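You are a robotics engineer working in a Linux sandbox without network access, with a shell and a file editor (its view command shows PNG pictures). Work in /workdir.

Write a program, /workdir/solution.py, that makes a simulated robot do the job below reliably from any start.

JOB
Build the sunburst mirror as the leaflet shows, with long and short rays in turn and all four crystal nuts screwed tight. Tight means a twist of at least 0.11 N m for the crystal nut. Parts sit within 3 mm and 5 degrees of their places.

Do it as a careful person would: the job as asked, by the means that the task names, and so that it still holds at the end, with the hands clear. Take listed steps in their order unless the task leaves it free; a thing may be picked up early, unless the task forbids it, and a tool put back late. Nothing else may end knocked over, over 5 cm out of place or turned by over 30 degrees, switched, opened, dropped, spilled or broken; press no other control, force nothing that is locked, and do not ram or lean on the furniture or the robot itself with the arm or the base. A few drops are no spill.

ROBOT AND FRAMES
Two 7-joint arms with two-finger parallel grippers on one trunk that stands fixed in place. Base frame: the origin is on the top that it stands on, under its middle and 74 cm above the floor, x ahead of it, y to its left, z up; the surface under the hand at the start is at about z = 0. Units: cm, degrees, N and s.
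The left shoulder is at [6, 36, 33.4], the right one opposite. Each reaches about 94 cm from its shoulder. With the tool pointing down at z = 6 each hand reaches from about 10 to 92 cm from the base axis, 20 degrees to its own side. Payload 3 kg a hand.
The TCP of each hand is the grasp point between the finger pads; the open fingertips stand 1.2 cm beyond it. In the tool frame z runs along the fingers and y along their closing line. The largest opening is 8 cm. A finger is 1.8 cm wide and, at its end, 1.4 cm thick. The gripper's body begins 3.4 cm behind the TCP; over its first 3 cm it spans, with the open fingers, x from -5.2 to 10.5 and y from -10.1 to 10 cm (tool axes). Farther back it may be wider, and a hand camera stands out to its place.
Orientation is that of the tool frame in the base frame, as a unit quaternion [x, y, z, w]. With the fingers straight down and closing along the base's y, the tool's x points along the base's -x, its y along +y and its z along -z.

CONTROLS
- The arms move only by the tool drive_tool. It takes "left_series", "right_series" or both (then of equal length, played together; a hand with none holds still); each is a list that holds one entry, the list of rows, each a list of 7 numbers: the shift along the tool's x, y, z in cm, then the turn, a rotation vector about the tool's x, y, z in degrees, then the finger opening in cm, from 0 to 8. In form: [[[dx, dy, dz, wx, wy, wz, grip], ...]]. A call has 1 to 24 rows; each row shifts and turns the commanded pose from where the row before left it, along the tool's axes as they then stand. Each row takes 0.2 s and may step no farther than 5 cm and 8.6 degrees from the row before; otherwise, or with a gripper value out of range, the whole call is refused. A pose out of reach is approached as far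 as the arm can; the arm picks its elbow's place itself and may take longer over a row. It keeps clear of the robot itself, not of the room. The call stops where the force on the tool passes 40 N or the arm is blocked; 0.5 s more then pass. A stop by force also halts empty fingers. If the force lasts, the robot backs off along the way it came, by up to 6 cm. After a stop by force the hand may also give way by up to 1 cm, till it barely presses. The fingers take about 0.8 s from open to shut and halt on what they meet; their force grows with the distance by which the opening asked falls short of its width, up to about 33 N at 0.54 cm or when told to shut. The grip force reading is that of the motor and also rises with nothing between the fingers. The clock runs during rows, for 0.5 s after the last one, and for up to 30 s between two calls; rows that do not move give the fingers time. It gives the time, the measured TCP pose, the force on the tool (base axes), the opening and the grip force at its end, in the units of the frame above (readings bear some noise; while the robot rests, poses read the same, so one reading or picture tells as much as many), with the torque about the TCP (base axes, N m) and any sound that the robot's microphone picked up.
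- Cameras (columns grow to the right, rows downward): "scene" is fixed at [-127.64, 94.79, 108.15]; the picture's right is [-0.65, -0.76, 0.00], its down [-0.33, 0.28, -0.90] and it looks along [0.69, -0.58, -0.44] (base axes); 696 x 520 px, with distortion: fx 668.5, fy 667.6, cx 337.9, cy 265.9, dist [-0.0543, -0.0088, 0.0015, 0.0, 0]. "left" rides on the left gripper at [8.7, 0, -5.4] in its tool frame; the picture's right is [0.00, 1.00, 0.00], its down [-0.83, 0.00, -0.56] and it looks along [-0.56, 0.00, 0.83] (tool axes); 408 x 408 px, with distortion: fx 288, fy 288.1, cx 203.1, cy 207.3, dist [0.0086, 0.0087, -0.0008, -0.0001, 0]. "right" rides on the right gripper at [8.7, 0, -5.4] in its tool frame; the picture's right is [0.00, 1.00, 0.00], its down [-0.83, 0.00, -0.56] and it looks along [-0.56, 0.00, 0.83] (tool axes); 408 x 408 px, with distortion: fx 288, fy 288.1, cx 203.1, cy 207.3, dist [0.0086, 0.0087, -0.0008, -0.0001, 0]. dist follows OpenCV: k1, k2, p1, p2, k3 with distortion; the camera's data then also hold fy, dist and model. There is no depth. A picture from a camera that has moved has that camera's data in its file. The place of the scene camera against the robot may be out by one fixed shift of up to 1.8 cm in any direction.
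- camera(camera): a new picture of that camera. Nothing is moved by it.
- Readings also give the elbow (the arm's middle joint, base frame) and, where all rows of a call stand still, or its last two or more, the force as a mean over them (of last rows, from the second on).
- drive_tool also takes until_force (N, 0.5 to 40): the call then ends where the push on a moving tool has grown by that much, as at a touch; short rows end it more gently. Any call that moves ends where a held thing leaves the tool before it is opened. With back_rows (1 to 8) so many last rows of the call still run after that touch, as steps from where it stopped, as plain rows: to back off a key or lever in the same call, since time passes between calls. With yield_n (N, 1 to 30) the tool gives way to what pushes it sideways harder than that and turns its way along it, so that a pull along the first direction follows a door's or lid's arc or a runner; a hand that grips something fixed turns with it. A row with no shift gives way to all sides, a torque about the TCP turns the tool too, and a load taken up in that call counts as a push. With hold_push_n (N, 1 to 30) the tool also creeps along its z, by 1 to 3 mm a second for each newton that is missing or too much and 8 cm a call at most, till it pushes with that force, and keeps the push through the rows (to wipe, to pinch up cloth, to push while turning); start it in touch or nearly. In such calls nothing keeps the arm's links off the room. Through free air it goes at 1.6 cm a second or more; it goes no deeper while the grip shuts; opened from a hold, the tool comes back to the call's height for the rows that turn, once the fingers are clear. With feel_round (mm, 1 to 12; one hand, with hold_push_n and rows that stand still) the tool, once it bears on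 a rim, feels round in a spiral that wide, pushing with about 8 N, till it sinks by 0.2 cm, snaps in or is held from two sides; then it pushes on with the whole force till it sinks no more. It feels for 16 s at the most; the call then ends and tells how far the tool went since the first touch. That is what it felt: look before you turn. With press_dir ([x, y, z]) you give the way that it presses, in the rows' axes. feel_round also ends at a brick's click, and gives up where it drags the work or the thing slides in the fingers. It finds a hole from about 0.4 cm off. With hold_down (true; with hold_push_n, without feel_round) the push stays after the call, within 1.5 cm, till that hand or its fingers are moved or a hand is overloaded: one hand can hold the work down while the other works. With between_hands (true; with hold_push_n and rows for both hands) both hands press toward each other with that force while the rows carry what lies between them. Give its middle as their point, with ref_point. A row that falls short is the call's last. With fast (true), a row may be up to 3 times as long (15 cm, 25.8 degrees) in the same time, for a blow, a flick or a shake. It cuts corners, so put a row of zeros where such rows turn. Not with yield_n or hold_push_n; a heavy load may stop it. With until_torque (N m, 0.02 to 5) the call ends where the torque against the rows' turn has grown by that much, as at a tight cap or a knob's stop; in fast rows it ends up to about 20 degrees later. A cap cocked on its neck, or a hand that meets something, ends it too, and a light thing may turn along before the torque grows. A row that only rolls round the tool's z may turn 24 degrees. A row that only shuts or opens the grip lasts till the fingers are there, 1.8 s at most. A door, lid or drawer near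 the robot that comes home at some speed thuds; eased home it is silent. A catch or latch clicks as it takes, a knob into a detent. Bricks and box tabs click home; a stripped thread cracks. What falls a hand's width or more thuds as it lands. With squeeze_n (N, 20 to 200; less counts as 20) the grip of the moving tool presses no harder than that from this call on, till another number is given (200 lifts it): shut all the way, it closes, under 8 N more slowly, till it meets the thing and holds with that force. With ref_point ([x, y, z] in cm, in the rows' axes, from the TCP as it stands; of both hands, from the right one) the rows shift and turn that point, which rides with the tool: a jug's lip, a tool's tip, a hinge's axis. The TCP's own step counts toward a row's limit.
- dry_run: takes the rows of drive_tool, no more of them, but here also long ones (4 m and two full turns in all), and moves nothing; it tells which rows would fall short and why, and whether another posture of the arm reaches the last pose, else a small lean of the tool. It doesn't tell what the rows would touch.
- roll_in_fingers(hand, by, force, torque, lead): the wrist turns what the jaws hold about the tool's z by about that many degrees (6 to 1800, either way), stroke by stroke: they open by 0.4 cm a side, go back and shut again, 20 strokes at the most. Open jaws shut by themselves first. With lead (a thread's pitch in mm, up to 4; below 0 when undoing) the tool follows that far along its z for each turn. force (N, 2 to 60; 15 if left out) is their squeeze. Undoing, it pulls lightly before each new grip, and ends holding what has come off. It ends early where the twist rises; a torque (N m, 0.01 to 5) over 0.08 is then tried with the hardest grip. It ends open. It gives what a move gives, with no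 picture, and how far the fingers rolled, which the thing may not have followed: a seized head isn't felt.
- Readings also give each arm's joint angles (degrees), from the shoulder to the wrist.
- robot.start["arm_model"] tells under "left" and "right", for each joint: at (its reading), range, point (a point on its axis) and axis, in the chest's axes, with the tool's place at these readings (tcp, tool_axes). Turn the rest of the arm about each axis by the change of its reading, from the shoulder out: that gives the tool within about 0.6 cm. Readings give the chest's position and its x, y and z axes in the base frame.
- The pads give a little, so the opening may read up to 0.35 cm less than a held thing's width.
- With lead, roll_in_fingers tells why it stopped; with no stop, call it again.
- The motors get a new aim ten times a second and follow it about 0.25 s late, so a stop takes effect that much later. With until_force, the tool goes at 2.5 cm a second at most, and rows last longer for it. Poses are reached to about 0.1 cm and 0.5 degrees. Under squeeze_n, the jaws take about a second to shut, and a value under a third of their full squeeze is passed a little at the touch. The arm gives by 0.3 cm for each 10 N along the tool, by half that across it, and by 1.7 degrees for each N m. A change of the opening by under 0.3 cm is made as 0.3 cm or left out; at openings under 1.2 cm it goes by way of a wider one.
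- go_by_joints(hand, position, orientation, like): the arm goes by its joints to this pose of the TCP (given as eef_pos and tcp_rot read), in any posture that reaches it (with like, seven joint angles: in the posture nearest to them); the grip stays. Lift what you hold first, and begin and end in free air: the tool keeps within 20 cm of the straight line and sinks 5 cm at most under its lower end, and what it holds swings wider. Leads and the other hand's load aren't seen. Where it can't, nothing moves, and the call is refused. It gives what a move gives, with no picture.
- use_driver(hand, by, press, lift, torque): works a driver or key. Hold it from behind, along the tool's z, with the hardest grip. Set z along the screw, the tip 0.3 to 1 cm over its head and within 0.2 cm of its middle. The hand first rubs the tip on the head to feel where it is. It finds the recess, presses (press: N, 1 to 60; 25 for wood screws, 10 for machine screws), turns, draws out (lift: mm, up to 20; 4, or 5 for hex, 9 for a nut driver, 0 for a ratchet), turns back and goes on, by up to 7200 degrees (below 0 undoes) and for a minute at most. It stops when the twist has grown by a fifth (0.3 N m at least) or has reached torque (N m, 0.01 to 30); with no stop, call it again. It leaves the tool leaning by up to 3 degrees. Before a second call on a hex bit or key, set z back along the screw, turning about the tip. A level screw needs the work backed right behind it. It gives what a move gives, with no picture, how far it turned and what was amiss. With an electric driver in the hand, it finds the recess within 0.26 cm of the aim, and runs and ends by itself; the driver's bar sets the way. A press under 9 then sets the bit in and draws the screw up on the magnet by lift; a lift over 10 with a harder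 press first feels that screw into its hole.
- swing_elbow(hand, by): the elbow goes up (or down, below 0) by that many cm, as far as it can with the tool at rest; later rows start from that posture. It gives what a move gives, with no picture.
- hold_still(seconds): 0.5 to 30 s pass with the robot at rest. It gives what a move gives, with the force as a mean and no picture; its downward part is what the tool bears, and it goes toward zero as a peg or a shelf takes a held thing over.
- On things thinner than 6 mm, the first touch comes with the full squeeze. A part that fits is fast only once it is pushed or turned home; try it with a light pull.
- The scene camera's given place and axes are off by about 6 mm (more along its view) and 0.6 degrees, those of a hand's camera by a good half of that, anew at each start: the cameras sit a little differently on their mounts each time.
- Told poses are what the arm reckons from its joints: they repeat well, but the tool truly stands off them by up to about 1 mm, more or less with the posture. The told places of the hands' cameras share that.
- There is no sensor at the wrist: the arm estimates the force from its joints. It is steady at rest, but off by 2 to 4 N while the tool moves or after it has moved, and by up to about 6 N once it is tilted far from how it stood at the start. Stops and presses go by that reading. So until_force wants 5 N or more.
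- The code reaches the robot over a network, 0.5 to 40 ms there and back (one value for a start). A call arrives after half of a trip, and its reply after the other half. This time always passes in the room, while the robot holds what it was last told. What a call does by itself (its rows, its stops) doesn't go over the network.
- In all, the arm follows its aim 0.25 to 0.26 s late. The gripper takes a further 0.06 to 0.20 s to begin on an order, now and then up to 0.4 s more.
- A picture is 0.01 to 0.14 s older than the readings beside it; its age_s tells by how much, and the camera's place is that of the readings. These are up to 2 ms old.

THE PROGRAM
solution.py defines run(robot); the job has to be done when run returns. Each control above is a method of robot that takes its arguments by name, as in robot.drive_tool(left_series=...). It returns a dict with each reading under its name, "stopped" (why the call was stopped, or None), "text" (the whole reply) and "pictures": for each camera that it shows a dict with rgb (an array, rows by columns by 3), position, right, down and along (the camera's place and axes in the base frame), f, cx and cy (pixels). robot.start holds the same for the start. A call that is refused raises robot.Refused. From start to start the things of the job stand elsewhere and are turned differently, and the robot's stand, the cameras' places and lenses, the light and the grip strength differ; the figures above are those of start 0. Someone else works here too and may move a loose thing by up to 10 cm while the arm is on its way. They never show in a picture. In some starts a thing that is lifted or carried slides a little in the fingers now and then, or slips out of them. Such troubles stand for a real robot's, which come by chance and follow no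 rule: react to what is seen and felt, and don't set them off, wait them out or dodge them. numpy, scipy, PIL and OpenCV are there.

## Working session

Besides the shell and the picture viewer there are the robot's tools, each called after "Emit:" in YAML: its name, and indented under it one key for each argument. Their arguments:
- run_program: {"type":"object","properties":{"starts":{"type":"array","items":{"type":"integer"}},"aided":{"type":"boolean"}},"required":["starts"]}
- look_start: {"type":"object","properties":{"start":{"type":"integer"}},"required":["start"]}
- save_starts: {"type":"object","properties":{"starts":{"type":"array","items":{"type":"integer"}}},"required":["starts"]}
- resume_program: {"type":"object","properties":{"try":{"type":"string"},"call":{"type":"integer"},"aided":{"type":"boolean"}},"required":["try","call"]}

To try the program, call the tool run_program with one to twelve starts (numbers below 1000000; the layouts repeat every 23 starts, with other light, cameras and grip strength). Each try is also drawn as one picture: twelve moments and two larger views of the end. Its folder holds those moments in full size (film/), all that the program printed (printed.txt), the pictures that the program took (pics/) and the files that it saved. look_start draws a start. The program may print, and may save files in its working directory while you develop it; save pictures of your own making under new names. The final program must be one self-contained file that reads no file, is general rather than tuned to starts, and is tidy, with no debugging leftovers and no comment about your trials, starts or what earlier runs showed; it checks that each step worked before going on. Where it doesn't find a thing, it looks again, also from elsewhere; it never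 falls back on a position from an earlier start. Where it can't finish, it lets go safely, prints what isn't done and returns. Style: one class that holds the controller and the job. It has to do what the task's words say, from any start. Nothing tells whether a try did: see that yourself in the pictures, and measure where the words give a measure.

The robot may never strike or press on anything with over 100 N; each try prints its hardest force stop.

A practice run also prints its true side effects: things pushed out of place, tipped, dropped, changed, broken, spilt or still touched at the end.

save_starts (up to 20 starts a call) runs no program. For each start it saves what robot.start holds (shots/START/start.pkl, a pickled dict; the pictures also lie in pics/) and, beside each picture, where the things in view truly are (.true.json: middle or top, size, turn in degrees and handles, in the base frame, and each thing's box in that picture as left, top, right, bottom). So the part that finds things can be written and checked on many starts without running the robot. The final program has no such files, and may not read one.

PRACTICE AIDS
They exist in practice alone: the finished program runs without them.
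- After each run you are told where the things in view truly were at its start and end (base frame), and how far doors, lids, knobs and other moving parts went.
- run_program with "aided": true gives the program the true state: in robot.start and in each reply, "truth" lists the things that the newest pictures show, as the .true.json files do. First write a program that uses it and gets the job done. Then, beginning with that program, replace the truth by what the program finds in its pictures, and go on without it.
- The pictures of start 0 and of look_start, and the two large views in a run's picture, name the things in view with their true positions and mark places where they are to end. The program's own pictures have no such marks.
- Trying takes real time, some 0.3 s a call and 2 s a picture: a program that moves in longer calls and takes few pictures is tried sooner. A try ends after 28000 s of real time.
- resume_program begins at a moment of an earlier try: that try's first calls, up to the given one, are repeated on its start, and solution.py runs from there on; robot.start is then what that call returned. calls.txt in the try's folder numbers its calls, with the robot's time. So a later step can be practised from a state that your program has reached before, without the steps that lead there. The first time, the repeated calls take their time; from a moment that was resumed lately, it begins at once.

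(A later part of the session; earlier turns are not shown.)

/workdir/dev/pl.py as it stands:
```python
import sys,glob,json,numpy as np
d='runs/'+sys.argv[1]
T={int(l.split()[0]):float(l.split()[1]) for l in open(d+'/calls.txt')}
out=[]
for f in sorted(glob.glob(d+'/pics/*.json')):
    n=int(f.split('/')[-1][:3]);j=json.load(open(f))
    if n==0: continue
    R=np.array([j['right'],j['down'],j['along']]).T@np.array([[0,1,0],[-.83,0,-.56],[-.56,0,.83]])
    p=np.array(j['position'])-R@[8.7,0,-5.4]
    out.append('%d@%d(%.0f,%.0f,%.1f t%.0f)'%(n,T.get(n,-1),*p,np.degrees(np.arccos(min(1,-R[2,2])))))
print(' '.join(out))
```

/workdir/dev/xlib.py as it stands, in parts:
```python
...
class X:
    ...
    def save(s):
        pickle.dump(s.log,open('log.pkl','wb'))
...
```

View /workdir/v/a.png

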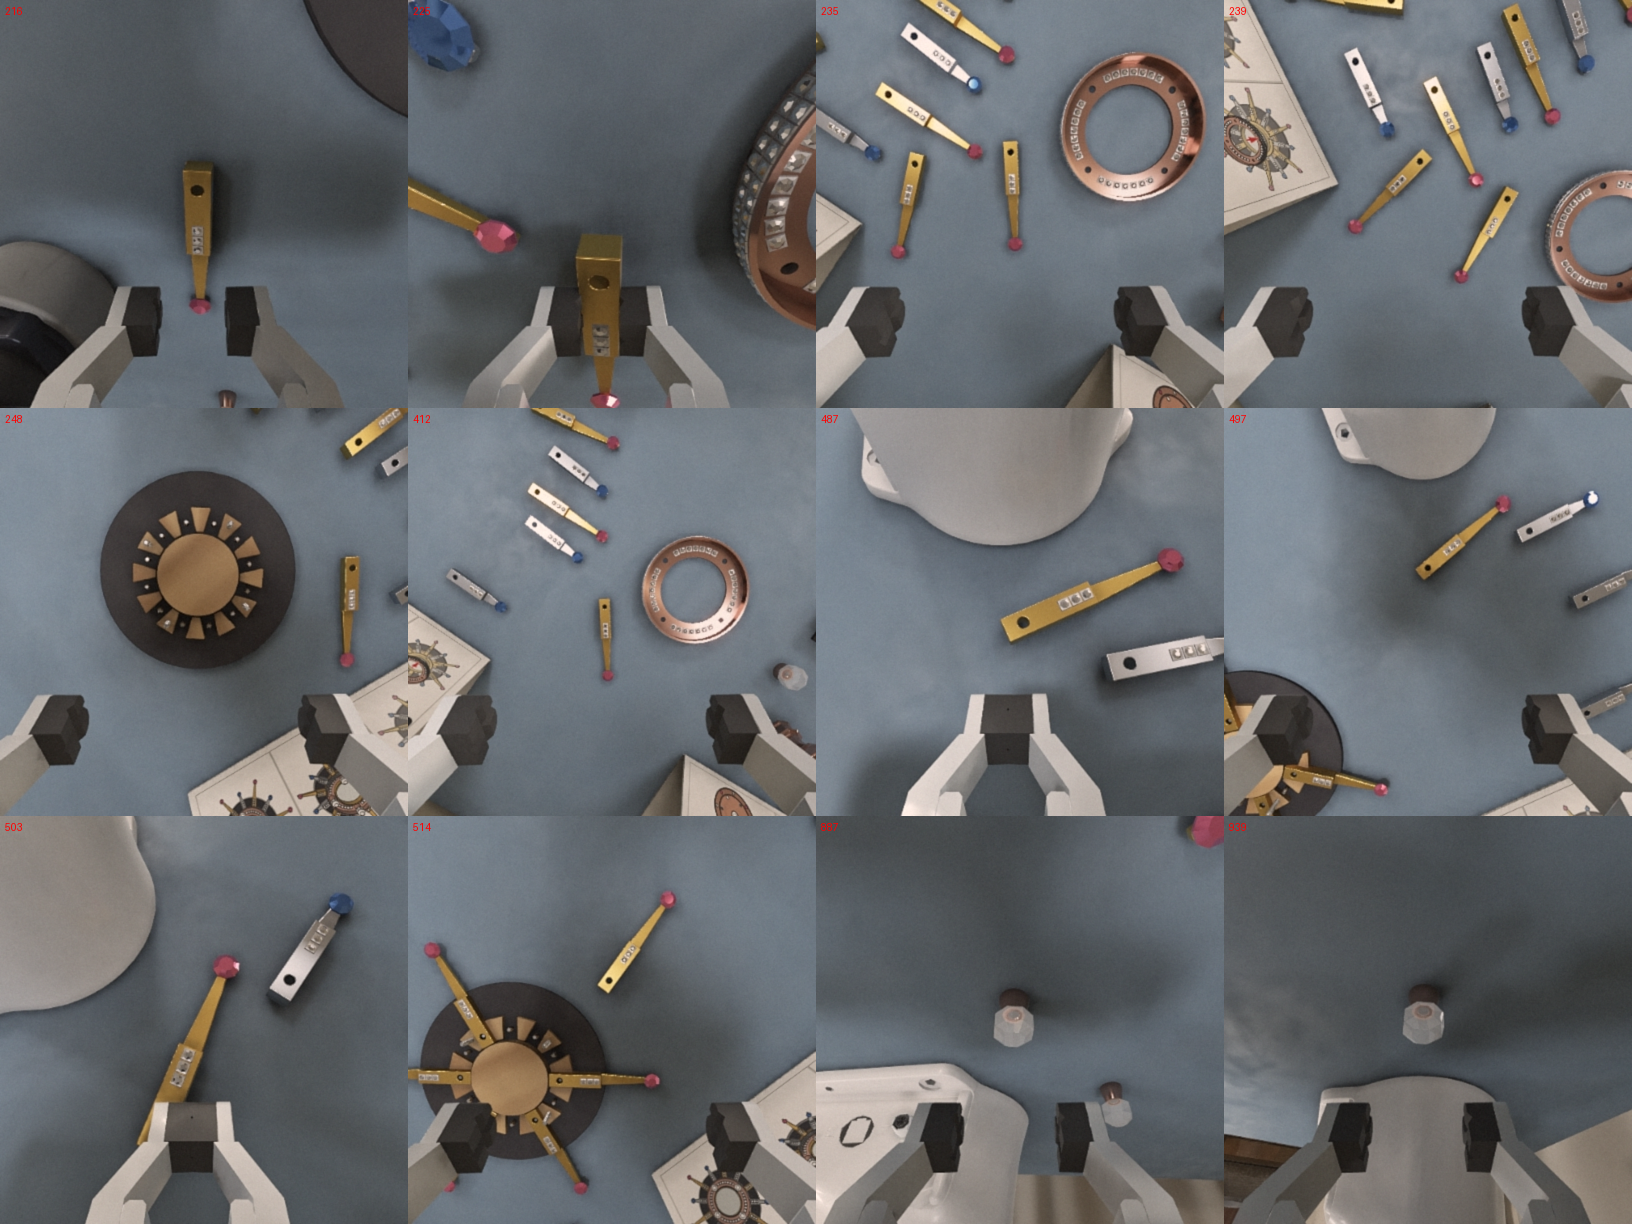

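```bash
cd /workdir && export OMP_NUM_THREADS=1 OPENBLAS_NUM_THREADS=1; for s in $(seq 260 271); do echo "== $s"; python dev/pl.py 057_start$s | sed 's/) /)\n/g' | awk '{a[NR]=$0} END{for(i=2;i<=NR;i++) if (a[i] ~ /,2[12]\.[0-9] t/ && a[i-1] !~ /,2[12]\.[0-9] t/) print a[i-2], a[i-1], "->", a[i]}'; done
cat > dev/last4.py <<'E'
import sys,glob
from PIL import Image,ImageDraw
ds=sorted(glob.glob('runs/%s_*'%sys.argv[1]))
S=250
W=Image.new('RGB',(8*S,6*S))
for i,d in enumerate(ds):
    fs=sorted(glob.glob(d+'/pics/*.png'),key=lambda f:int(f.split('/')[-1].split('_')[0]))
    fs=[f for f in fs if 'scene' not in f][-4:]
    for k,f in enumerate(fs):
        im=Image.open(f).convert('RGB').resize((S,S),Image.LANCZOS);ImageDraw.Draw(im).text((5,5),d[-3:],fill=(255,0,0))
        W.paste(im,((i%2*4+k)*S,i//2*S))
W.save('v/b.png')
E
python dev/last4.py 057; grep -n "^TWIST" solution.py
```

```text
== 260
93@122(17,13,3.0 t0) 103@134(40,4,8.0 t0) -> 107@140(39,14,22.0 t9)
167@223(36,-16,31.0 t27) 173@229(38,-10,8.1 t9) -> 184@244(43,-5,22.0 t25)
213@292(13,-3,3.2 t0) 221@301(32,-24,9.6 t12) -> 234@315(39,6,22.1 t25)
== 261
168@236(37,22,3.3 t11) 177@247(32,-23,9.5 t11) -> 190@265(27,6,22.0 t25)
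369@500(37,-54,31.1 t27) 374@507(33,-56,8.1 t9) -> 384@519(37,-56,22.1 t24)
384@519(37,-56,22.1 t24) 390@524(32,-56,8.2 t9) -> 400@538(37,-52,22.1 t25)
400@538(37,-52,22.1 t25) 404@550(37,-56,8.0 t12) -> 417@563(46,-32,22.0 t25)
568@755(18,2,7.3 t12) 573@764(44,-8,8.1 t9) -> 584@779(42,-13,22.1 t24)
== 262
181@249(40,-41,3.4 t22) 190@260(32,-30,9.3 t22) -> 204@280(24,12,22.0 t25)
536@702(37,-18,31.0 t27) 541@710(41,-14,8.2 t9) -> 551@724(41,-13,22.1 t24)
637@841(38,-54,31.0 t27) 641@845(54,-69,8.1 t0) -> 650@870(57,-65,22.1 t25)
671@902(32,-1,6.1 t0) 675@959(54,7,3.8 t0) -> 683@1046(29,9,22.1 t25)
== 263
159@220(23,-75,3.3 t22) 169@232(36,-40,9.5 t12) -> 182@248(40,-4,22.1 t25)
485@638(39,-18,7.2 t0) 489@644(17,-17,7.2 t31) -> 499@658(22,-17,22.1 t25)
540@714(35,-58,31.0 t27) 545@719(42,-65,8.1 t9) -> 555@736(41,-66,22.1 t24)
== 264
118@150(40,-25,31.1 t27) 122@158(37,-24,7.6 t12) -> 133@171(41,-25,22.1 t25)
195@275(22,-66,3.5 t21) 204@285(32,-40,8.9 t31) -> 218@305(29,5,22.0 t24)
386@546(24,-5,31.0 t26) 392@554(14,-20,5.8 t50) -> 403@577(26,-15,22.1 t25)
590@833(40,-25,31.1 t27) 595@838(42,-22,8.1 t9) -> 605@851(40,-19,22.1 t25)
== 265
182@258(26,-64,3.6 t11) 191@266(37,-41,9.6 t11) -> 205@287(44,3,22.0 t25)
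398@539(30,-9,31.0 t27) 403@545(17,-17,7.1 t31) -> 415@564(19,-13,21.9 t24)
== 266
156@204(37,18,3.3 t0) 165@218(33,-27,9.4 t22) -> 178@232(45,-0,22.1 t25)
503@656(35,4,7.2 t0) 509@667(15,-16,7.3 t32) -> 519@678(18,-15,22.0 t25)
560@735(40,-47,31.0 t27) 566@743(42,-50,8.1 t10) -> 576@761(44,-47,22.0 t24)
== 267
124@176(14,11,3.2 t32) 133@185(32,-32,9.3 t21) -> 149@208(56,2,22.0 t25)
440@601(28,-65,31.1 t27) 444@607(22,-60,7.5 t11) -> 456@622(39,-54,22.0 t25)
490@665(37,-54,31.1 t27) 495@672(43,-61,8.2 t10) -> 506@688(45,-64,22.1 t25)
517@699(37,-62,3.3 t11) 524@711(37,-62,7.6 t0) -> 536@729(47,-42,22.1 t25)
== 268
167@236(14,-69,3.0 t12) 176@246(29,-28,8.8 t32) -> 190@268(24,15,22.0 t25)
377@521(13,-71,31.0 t27) 382@526(9,-58,7.3 t32) -> 394@548(8,-63,22.0 t25)
582@798(42,-41,31.0 t27) 587@803(42,-44,8.1 t10) -> 598@820(41,-38,22.1 t25)
631@864(30,-63,31.0 t27) 635@869(37,-77,8.0 t0) -> 639@873(44,-78,22.1 t25)
== 269
162@196(26,-27,3.2 t0) 171@212(27,-1,8.2 t9) -> 182@227(34,-3,22.1 t25)
221@287(48,55,3.0 t0) 231@296(34,14,9.9 t0) -> 243@310(27,-5,22.1 t25)
421@546(33,59,31.1 t27) 427@553(10,55,6.7 t42) -> 438@570(16,61,22.1 t25)
== 270
216@275(14,7,7.9 t6) 225@288(37,55,3.3 t0) -> 235@297(41,58,22.1 t25)
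290@368(26,84,34.1 t15) 296@382(30,14,9.6 t0) -> 309@397(28,-5,22.0 t24)
482@641(41,30,31.1 t27) 487@651(23,32,6.2 t50) -> 497@664(24,25,22.1 t25)
497@664(24,25,22.1 t25) 503@676(22,29,6.0 t50) -> 514@692(31,11,22.0 t25)
698@927(42,42,31.0 t27) 704@934(24,42,6.5 t42) -> 715@947(37,39,22.1 t25)
== 271
154@197(37,-17,31.0 t27) 158@206(40,-13,8.0 t12) -> 171@237(42,-14,22.1 t24)
184@252(40,-61,3.6 t0) 193@263(36,-30,9.5 t12) -> 207@281(32,13,22.0 t25)
459@614(35,-57,31.0 t27) 463@620(42,-63,7.5 t0) -> 475@637(43,-46,22.0 t25)
1059:TWIST = 0.16    # N m; the nuts count as tight from 0.11
```

View /workdir/v/b.png

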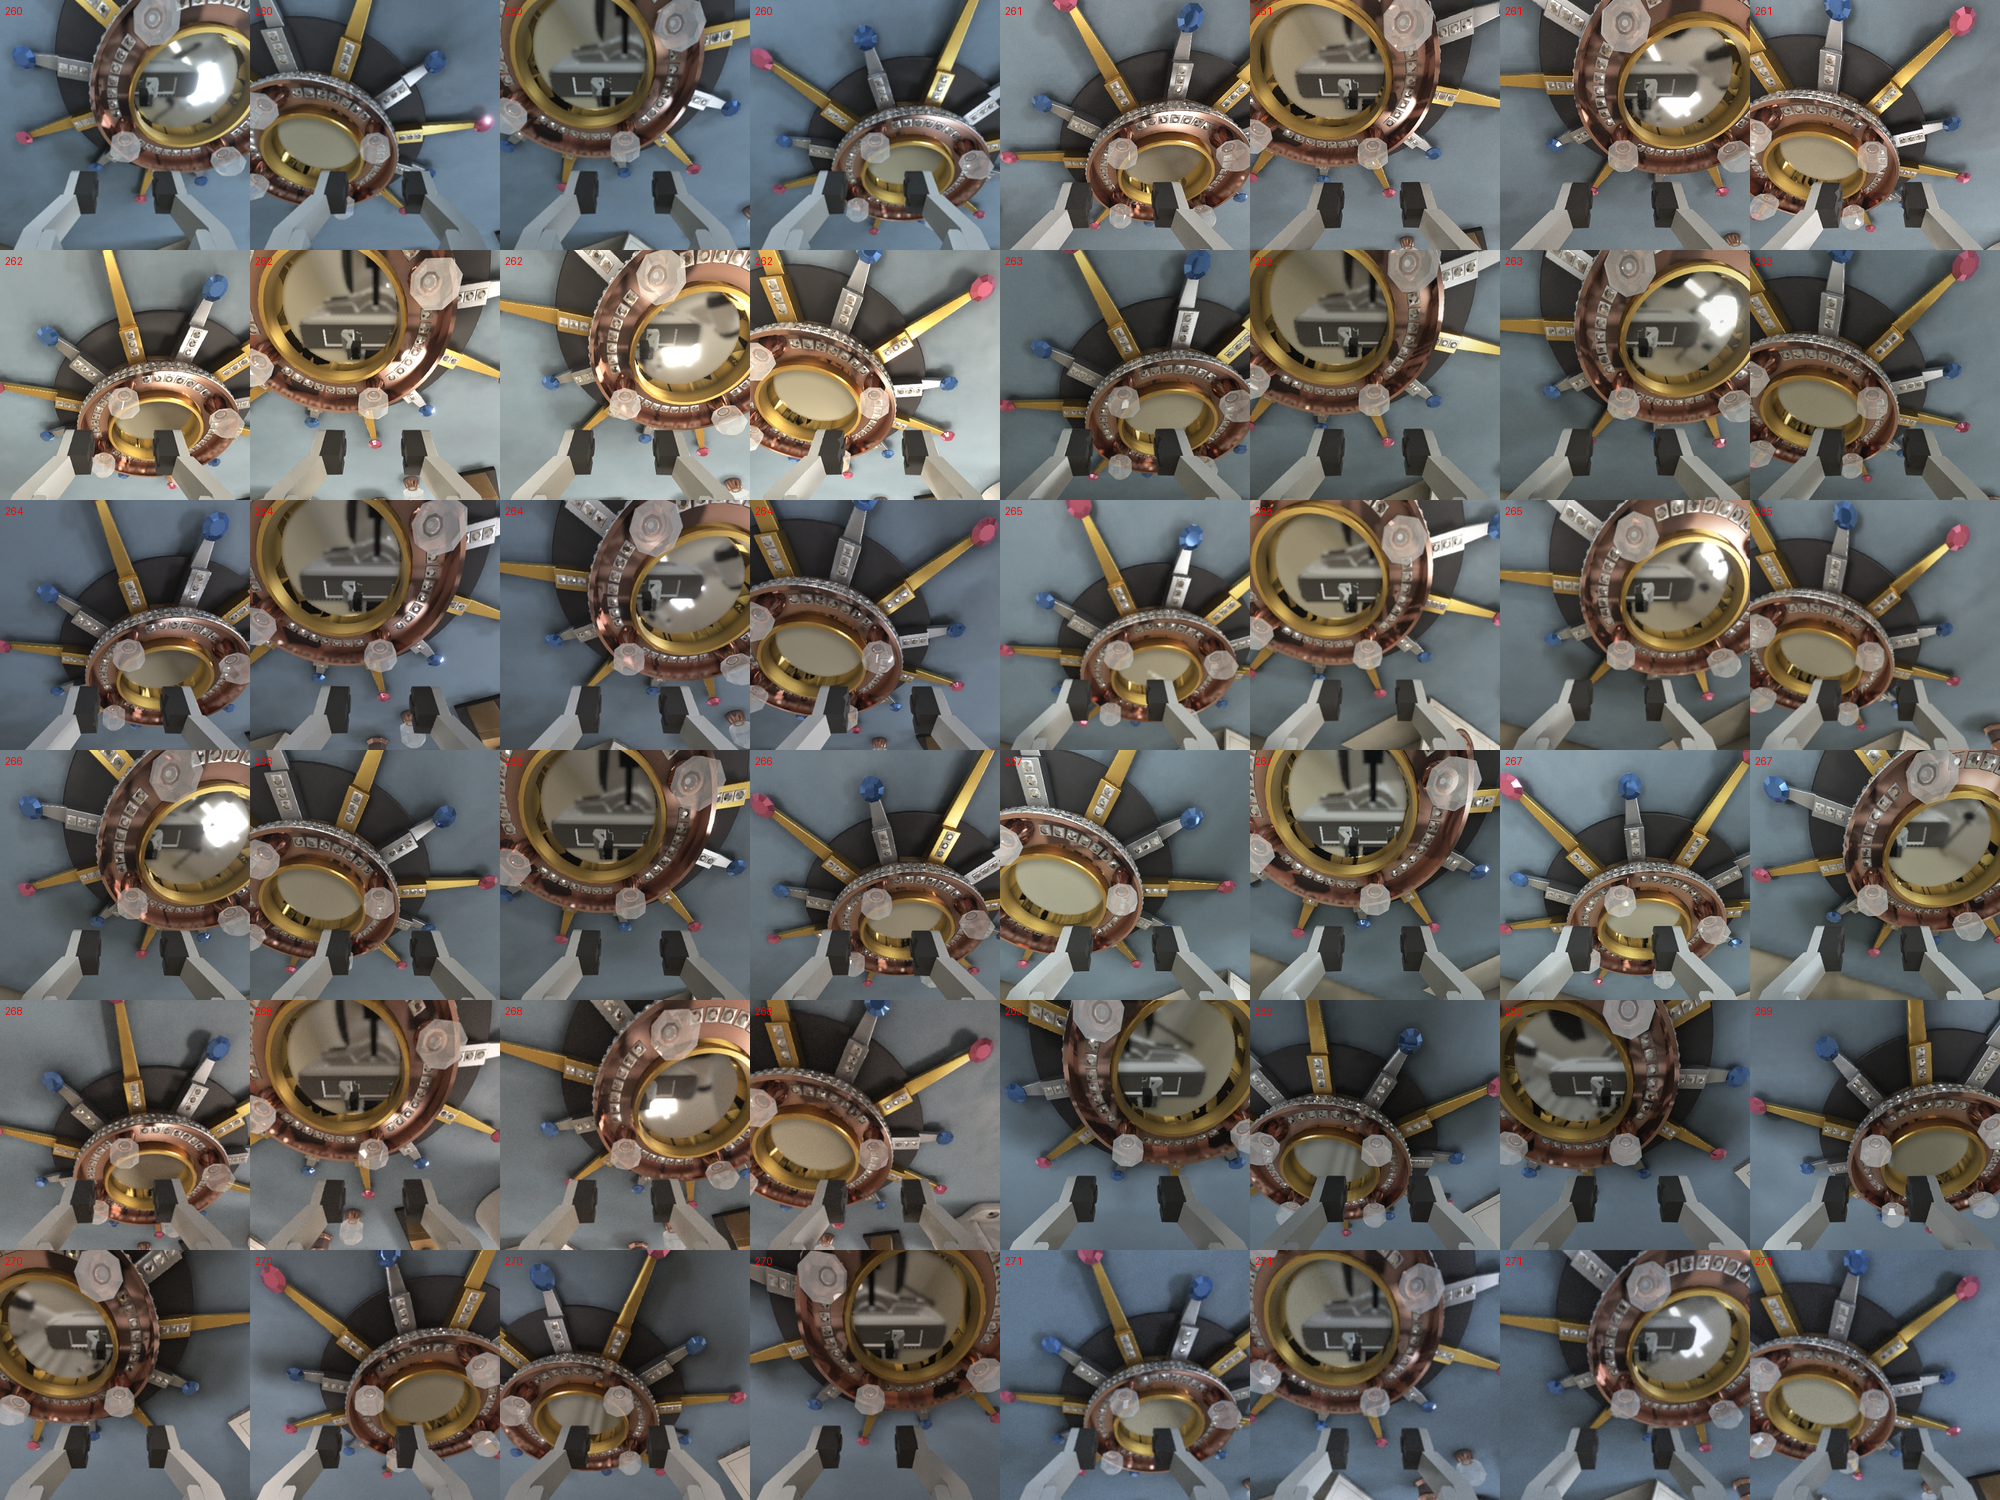

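```bash
cd /workdir && export OMP_NUM_THREADS=1 OPENBLAS_NUM_THREADS=1; python dev/pl.py 057_start262 | sed 's/) /)\n/g' | awk -F@ '$1>=630 && $1<=730' | tr '\n' ' '; python - <<'E'
import glob
from PIL import Image,ImageDraw
L=[(260,103),(260,107),(268,635),(268,639),(262,637),(262,641),(262,650),(262,671),(262,675),(262,683),(264,122),(264,133),(267,524),(267,536),(271,463),(271,475)]
W=Image.new('RGB',(4*408,4*408))
for i,(s,n) in enumerate(L):
    im=Image.open(glob.glob('runs/057_start%d/pics/%03d_*.png'%(s,n))[0]).convert('RGB');ImageDraw.Draw(im).text((5,5),'%d %d'%(s,n),fill=(255,0,0))
    W.paste(im,(i%4*408,i//4*408))
W.save('v/a.png')
E
```

```text
631@834(30,1,8.9 t0) 637@841(38,-54,31.0 t27) 641@845(54,-69,8.1 t0) 650@870(57,-65,22.1 t25) 655@879(54,-69,8.1 t0) 663@887(32,-1,6.6 t0) 665@888(32,-1,6.2 t0) 669@900(32,-1,6.2 t0) 671@902(32,-1,6.1 t0) 675@959(54,7,3.8 t0) 683@1046(29,9,22.1 t25) 687@1050(48,14,8.0 t0) 694@1060(22,9,6.4 t0) 696@1061(22,9,6.0 t0) 699@1066(22,9,4.0 t0) 702@1072(22,9,8.7 t0) 710@1084(31,-62,31.1 t27) 714@1115(34,-64,9.0 t0) 722@1229(27,10,7.6 t0) 724@1231(27,10,7.0 t0) 
```

View /workdir/v/a.png

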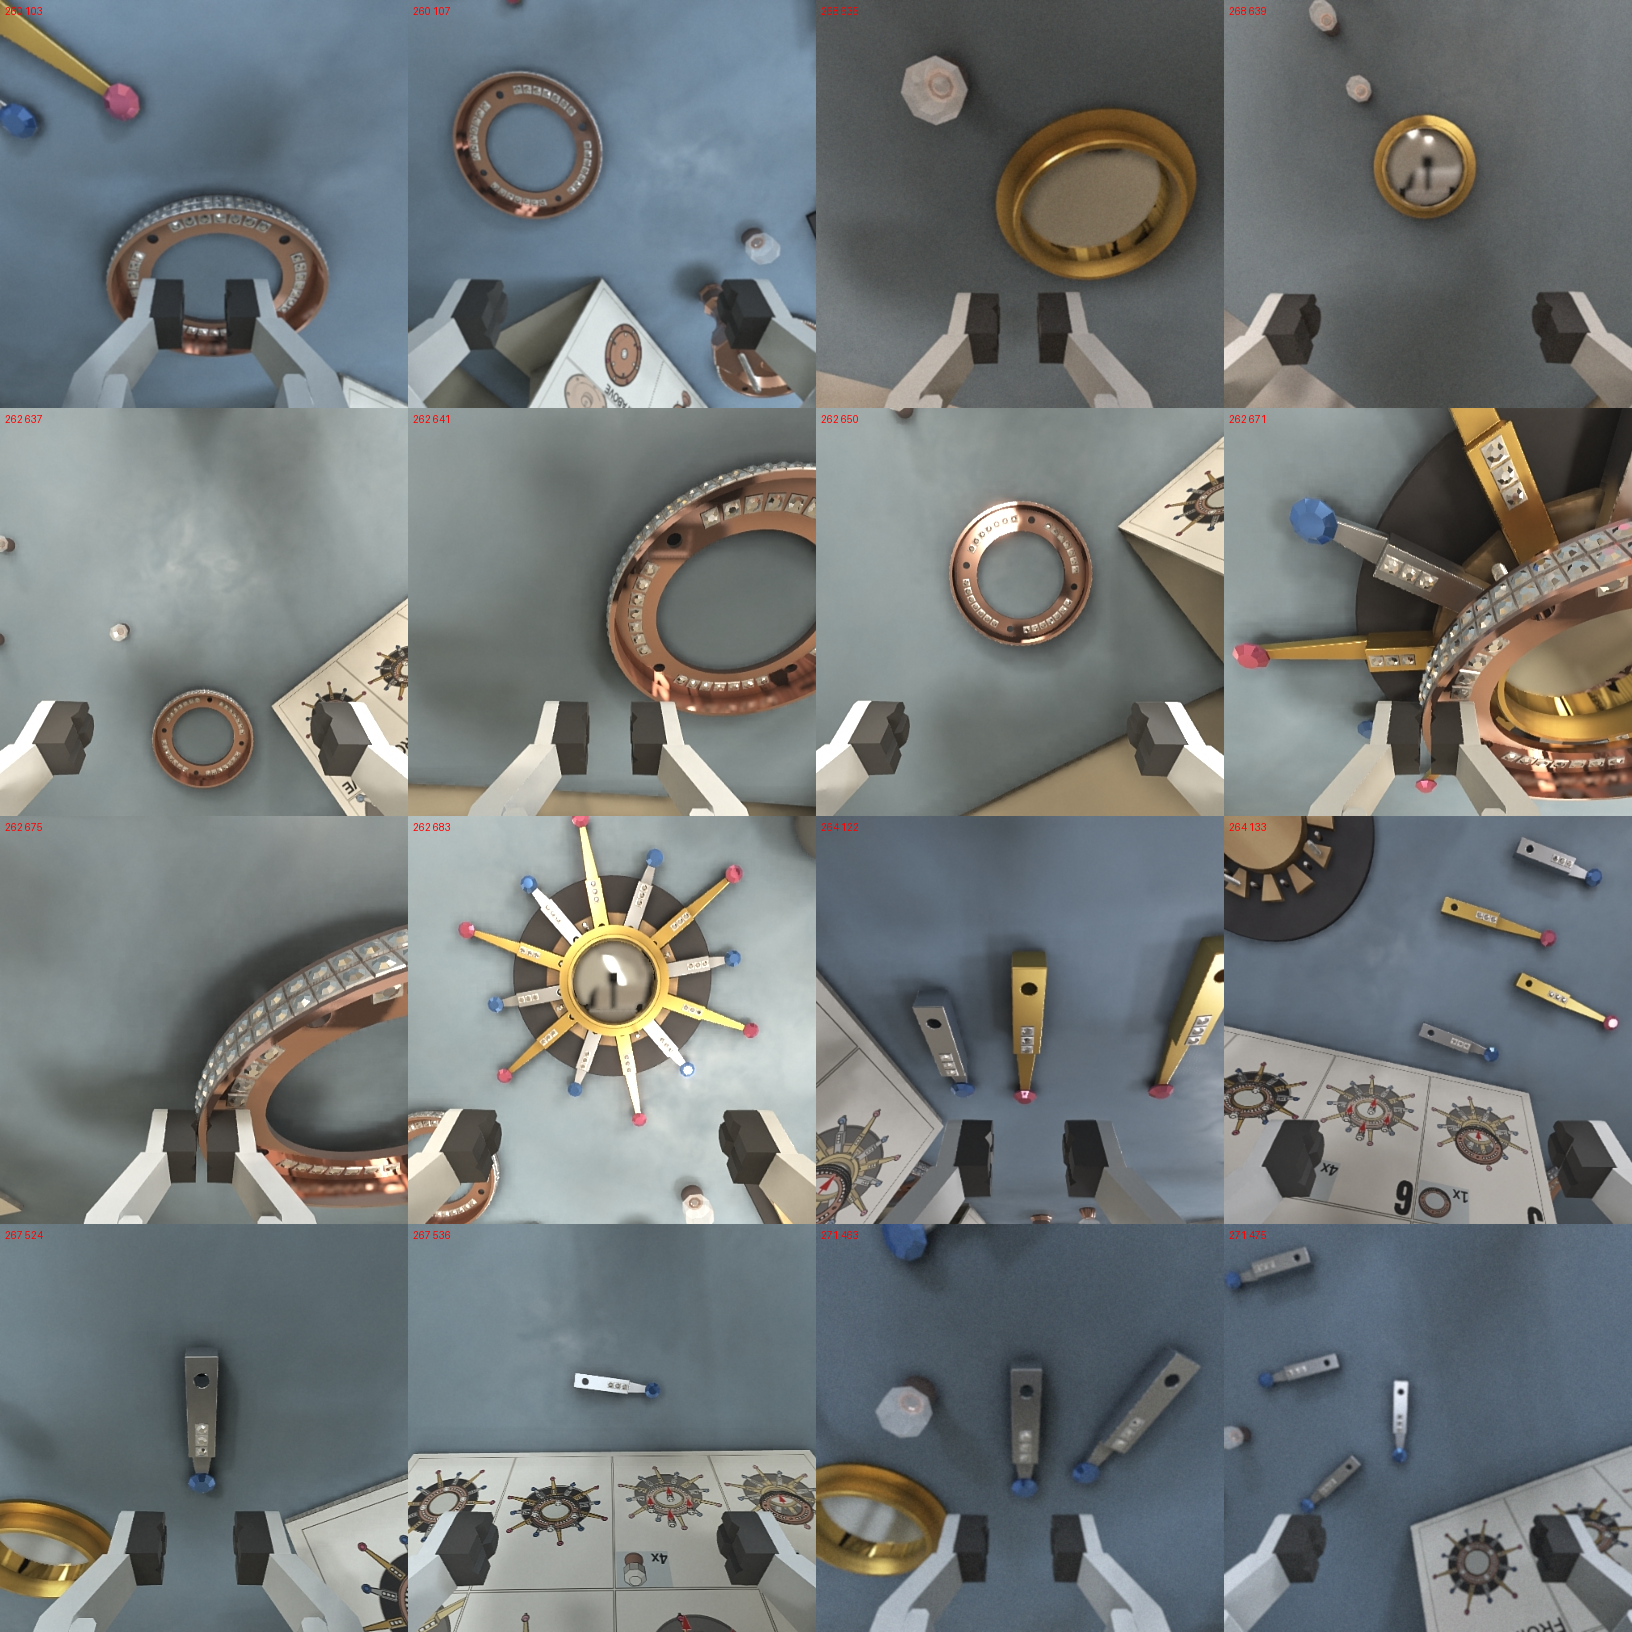

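```bash
cd /workdir && md5sum solution.py runs/057_start260/solution.py runs/049_start248/solution.py; grep -n -i -E "open\(|imwrite|pickle|truth|\.save|debug|trial|TODO|start [0-9]" solution.py; grep -n -E "^import|^from|^class|print\(" solution.py; sed -n 1,22p solution.py
```

```text
1384b76e8e66e83aae59d8bbca48fc10  solution.py
1384b76e8e66e83aae59d8bbca48fc10  runs/057_start260/solution.py
1384b76e8e66e83aae59d8bbca48fc10  runs/049_start248/solution.py
13:import functools
14:import itertools
15:from types import SimpleNamespace
17:import cv2
18:import numpy as np
19:from scipy import ndimage
20:from scipy.spatial import KDTree
21:from scipy.spatial.transform import Rotation
632:    framed = min(in_frame(view, project(view, points), 2).mean() for points in (np.vstack(bodies), footprint(part)))
1010:def footprint(part):
1017:    return len(low) > 0 and KDTree(footprint(part)[:, :2]).query(low[:, :2])[0].min() < margin
1158:class SunburstBuilder:
1494:        room = room_around(self.ground > 0)[map_cells(footprint(part).mean(0))]
1503:        perched = np.linalg.norm((footprint(part) - self.disc.pose[:3, 3])[:, :2], axis=1).min() < PLATE_RADIUS - 0.8
1663:        wrist, lies_low = polar(self.arm, self.hand)[3], part.kind in GEM_AT and footprint(part)[:, 2].mean() < 0.45
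1873:        neighbours = [other for other in without(self.loose, part) if runs_into(footprint(part), other, 3)]
1875:            if self.clear_away(neighbours, footprint(part), part, *waiting):
1934:        sole = footprint(part) if part.kind in GEM_AT else carry(part.pose, ring(0.7, 0, 8))
1987:        return [part for part in self.loose if zone[map_cells(footprint(part))].any()]
1997:        points = [footprint(part) for part in self.loose]
2289:        print(f"Stopped: {trouble}. Not done: {', '.join(undone)}.")
2293:        print(f"The hand could not be lifted clear: {trouble}.")
"""Build the sunburst mirror with one arm and its hand camera.

The arm nearest to the backing disc does the work. It calibrates its camera on
the disc, surveys the table, slides the disc to a spot where the whole sunburst
is within reach, and then follows the leaflet: long rays, short rays, mirror,
bezel, nuts. Every part is looked at before it is taken, in the hand, and after
it has been put in.

Lengths are in cm and angles in degrees. Poses are 4 x 4 matrices. The "hand
frame" has its origin at the TCP, z up the fingers, y along their closing line
and x pointing away from the camera.
"""
import functools
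import itertools
from types import SimpleNamespace

import cv2
import numpy as np
from scipy import ndimage
from scipy.spatial import KDTree
from scipy.spatial.transform import Rotation
```

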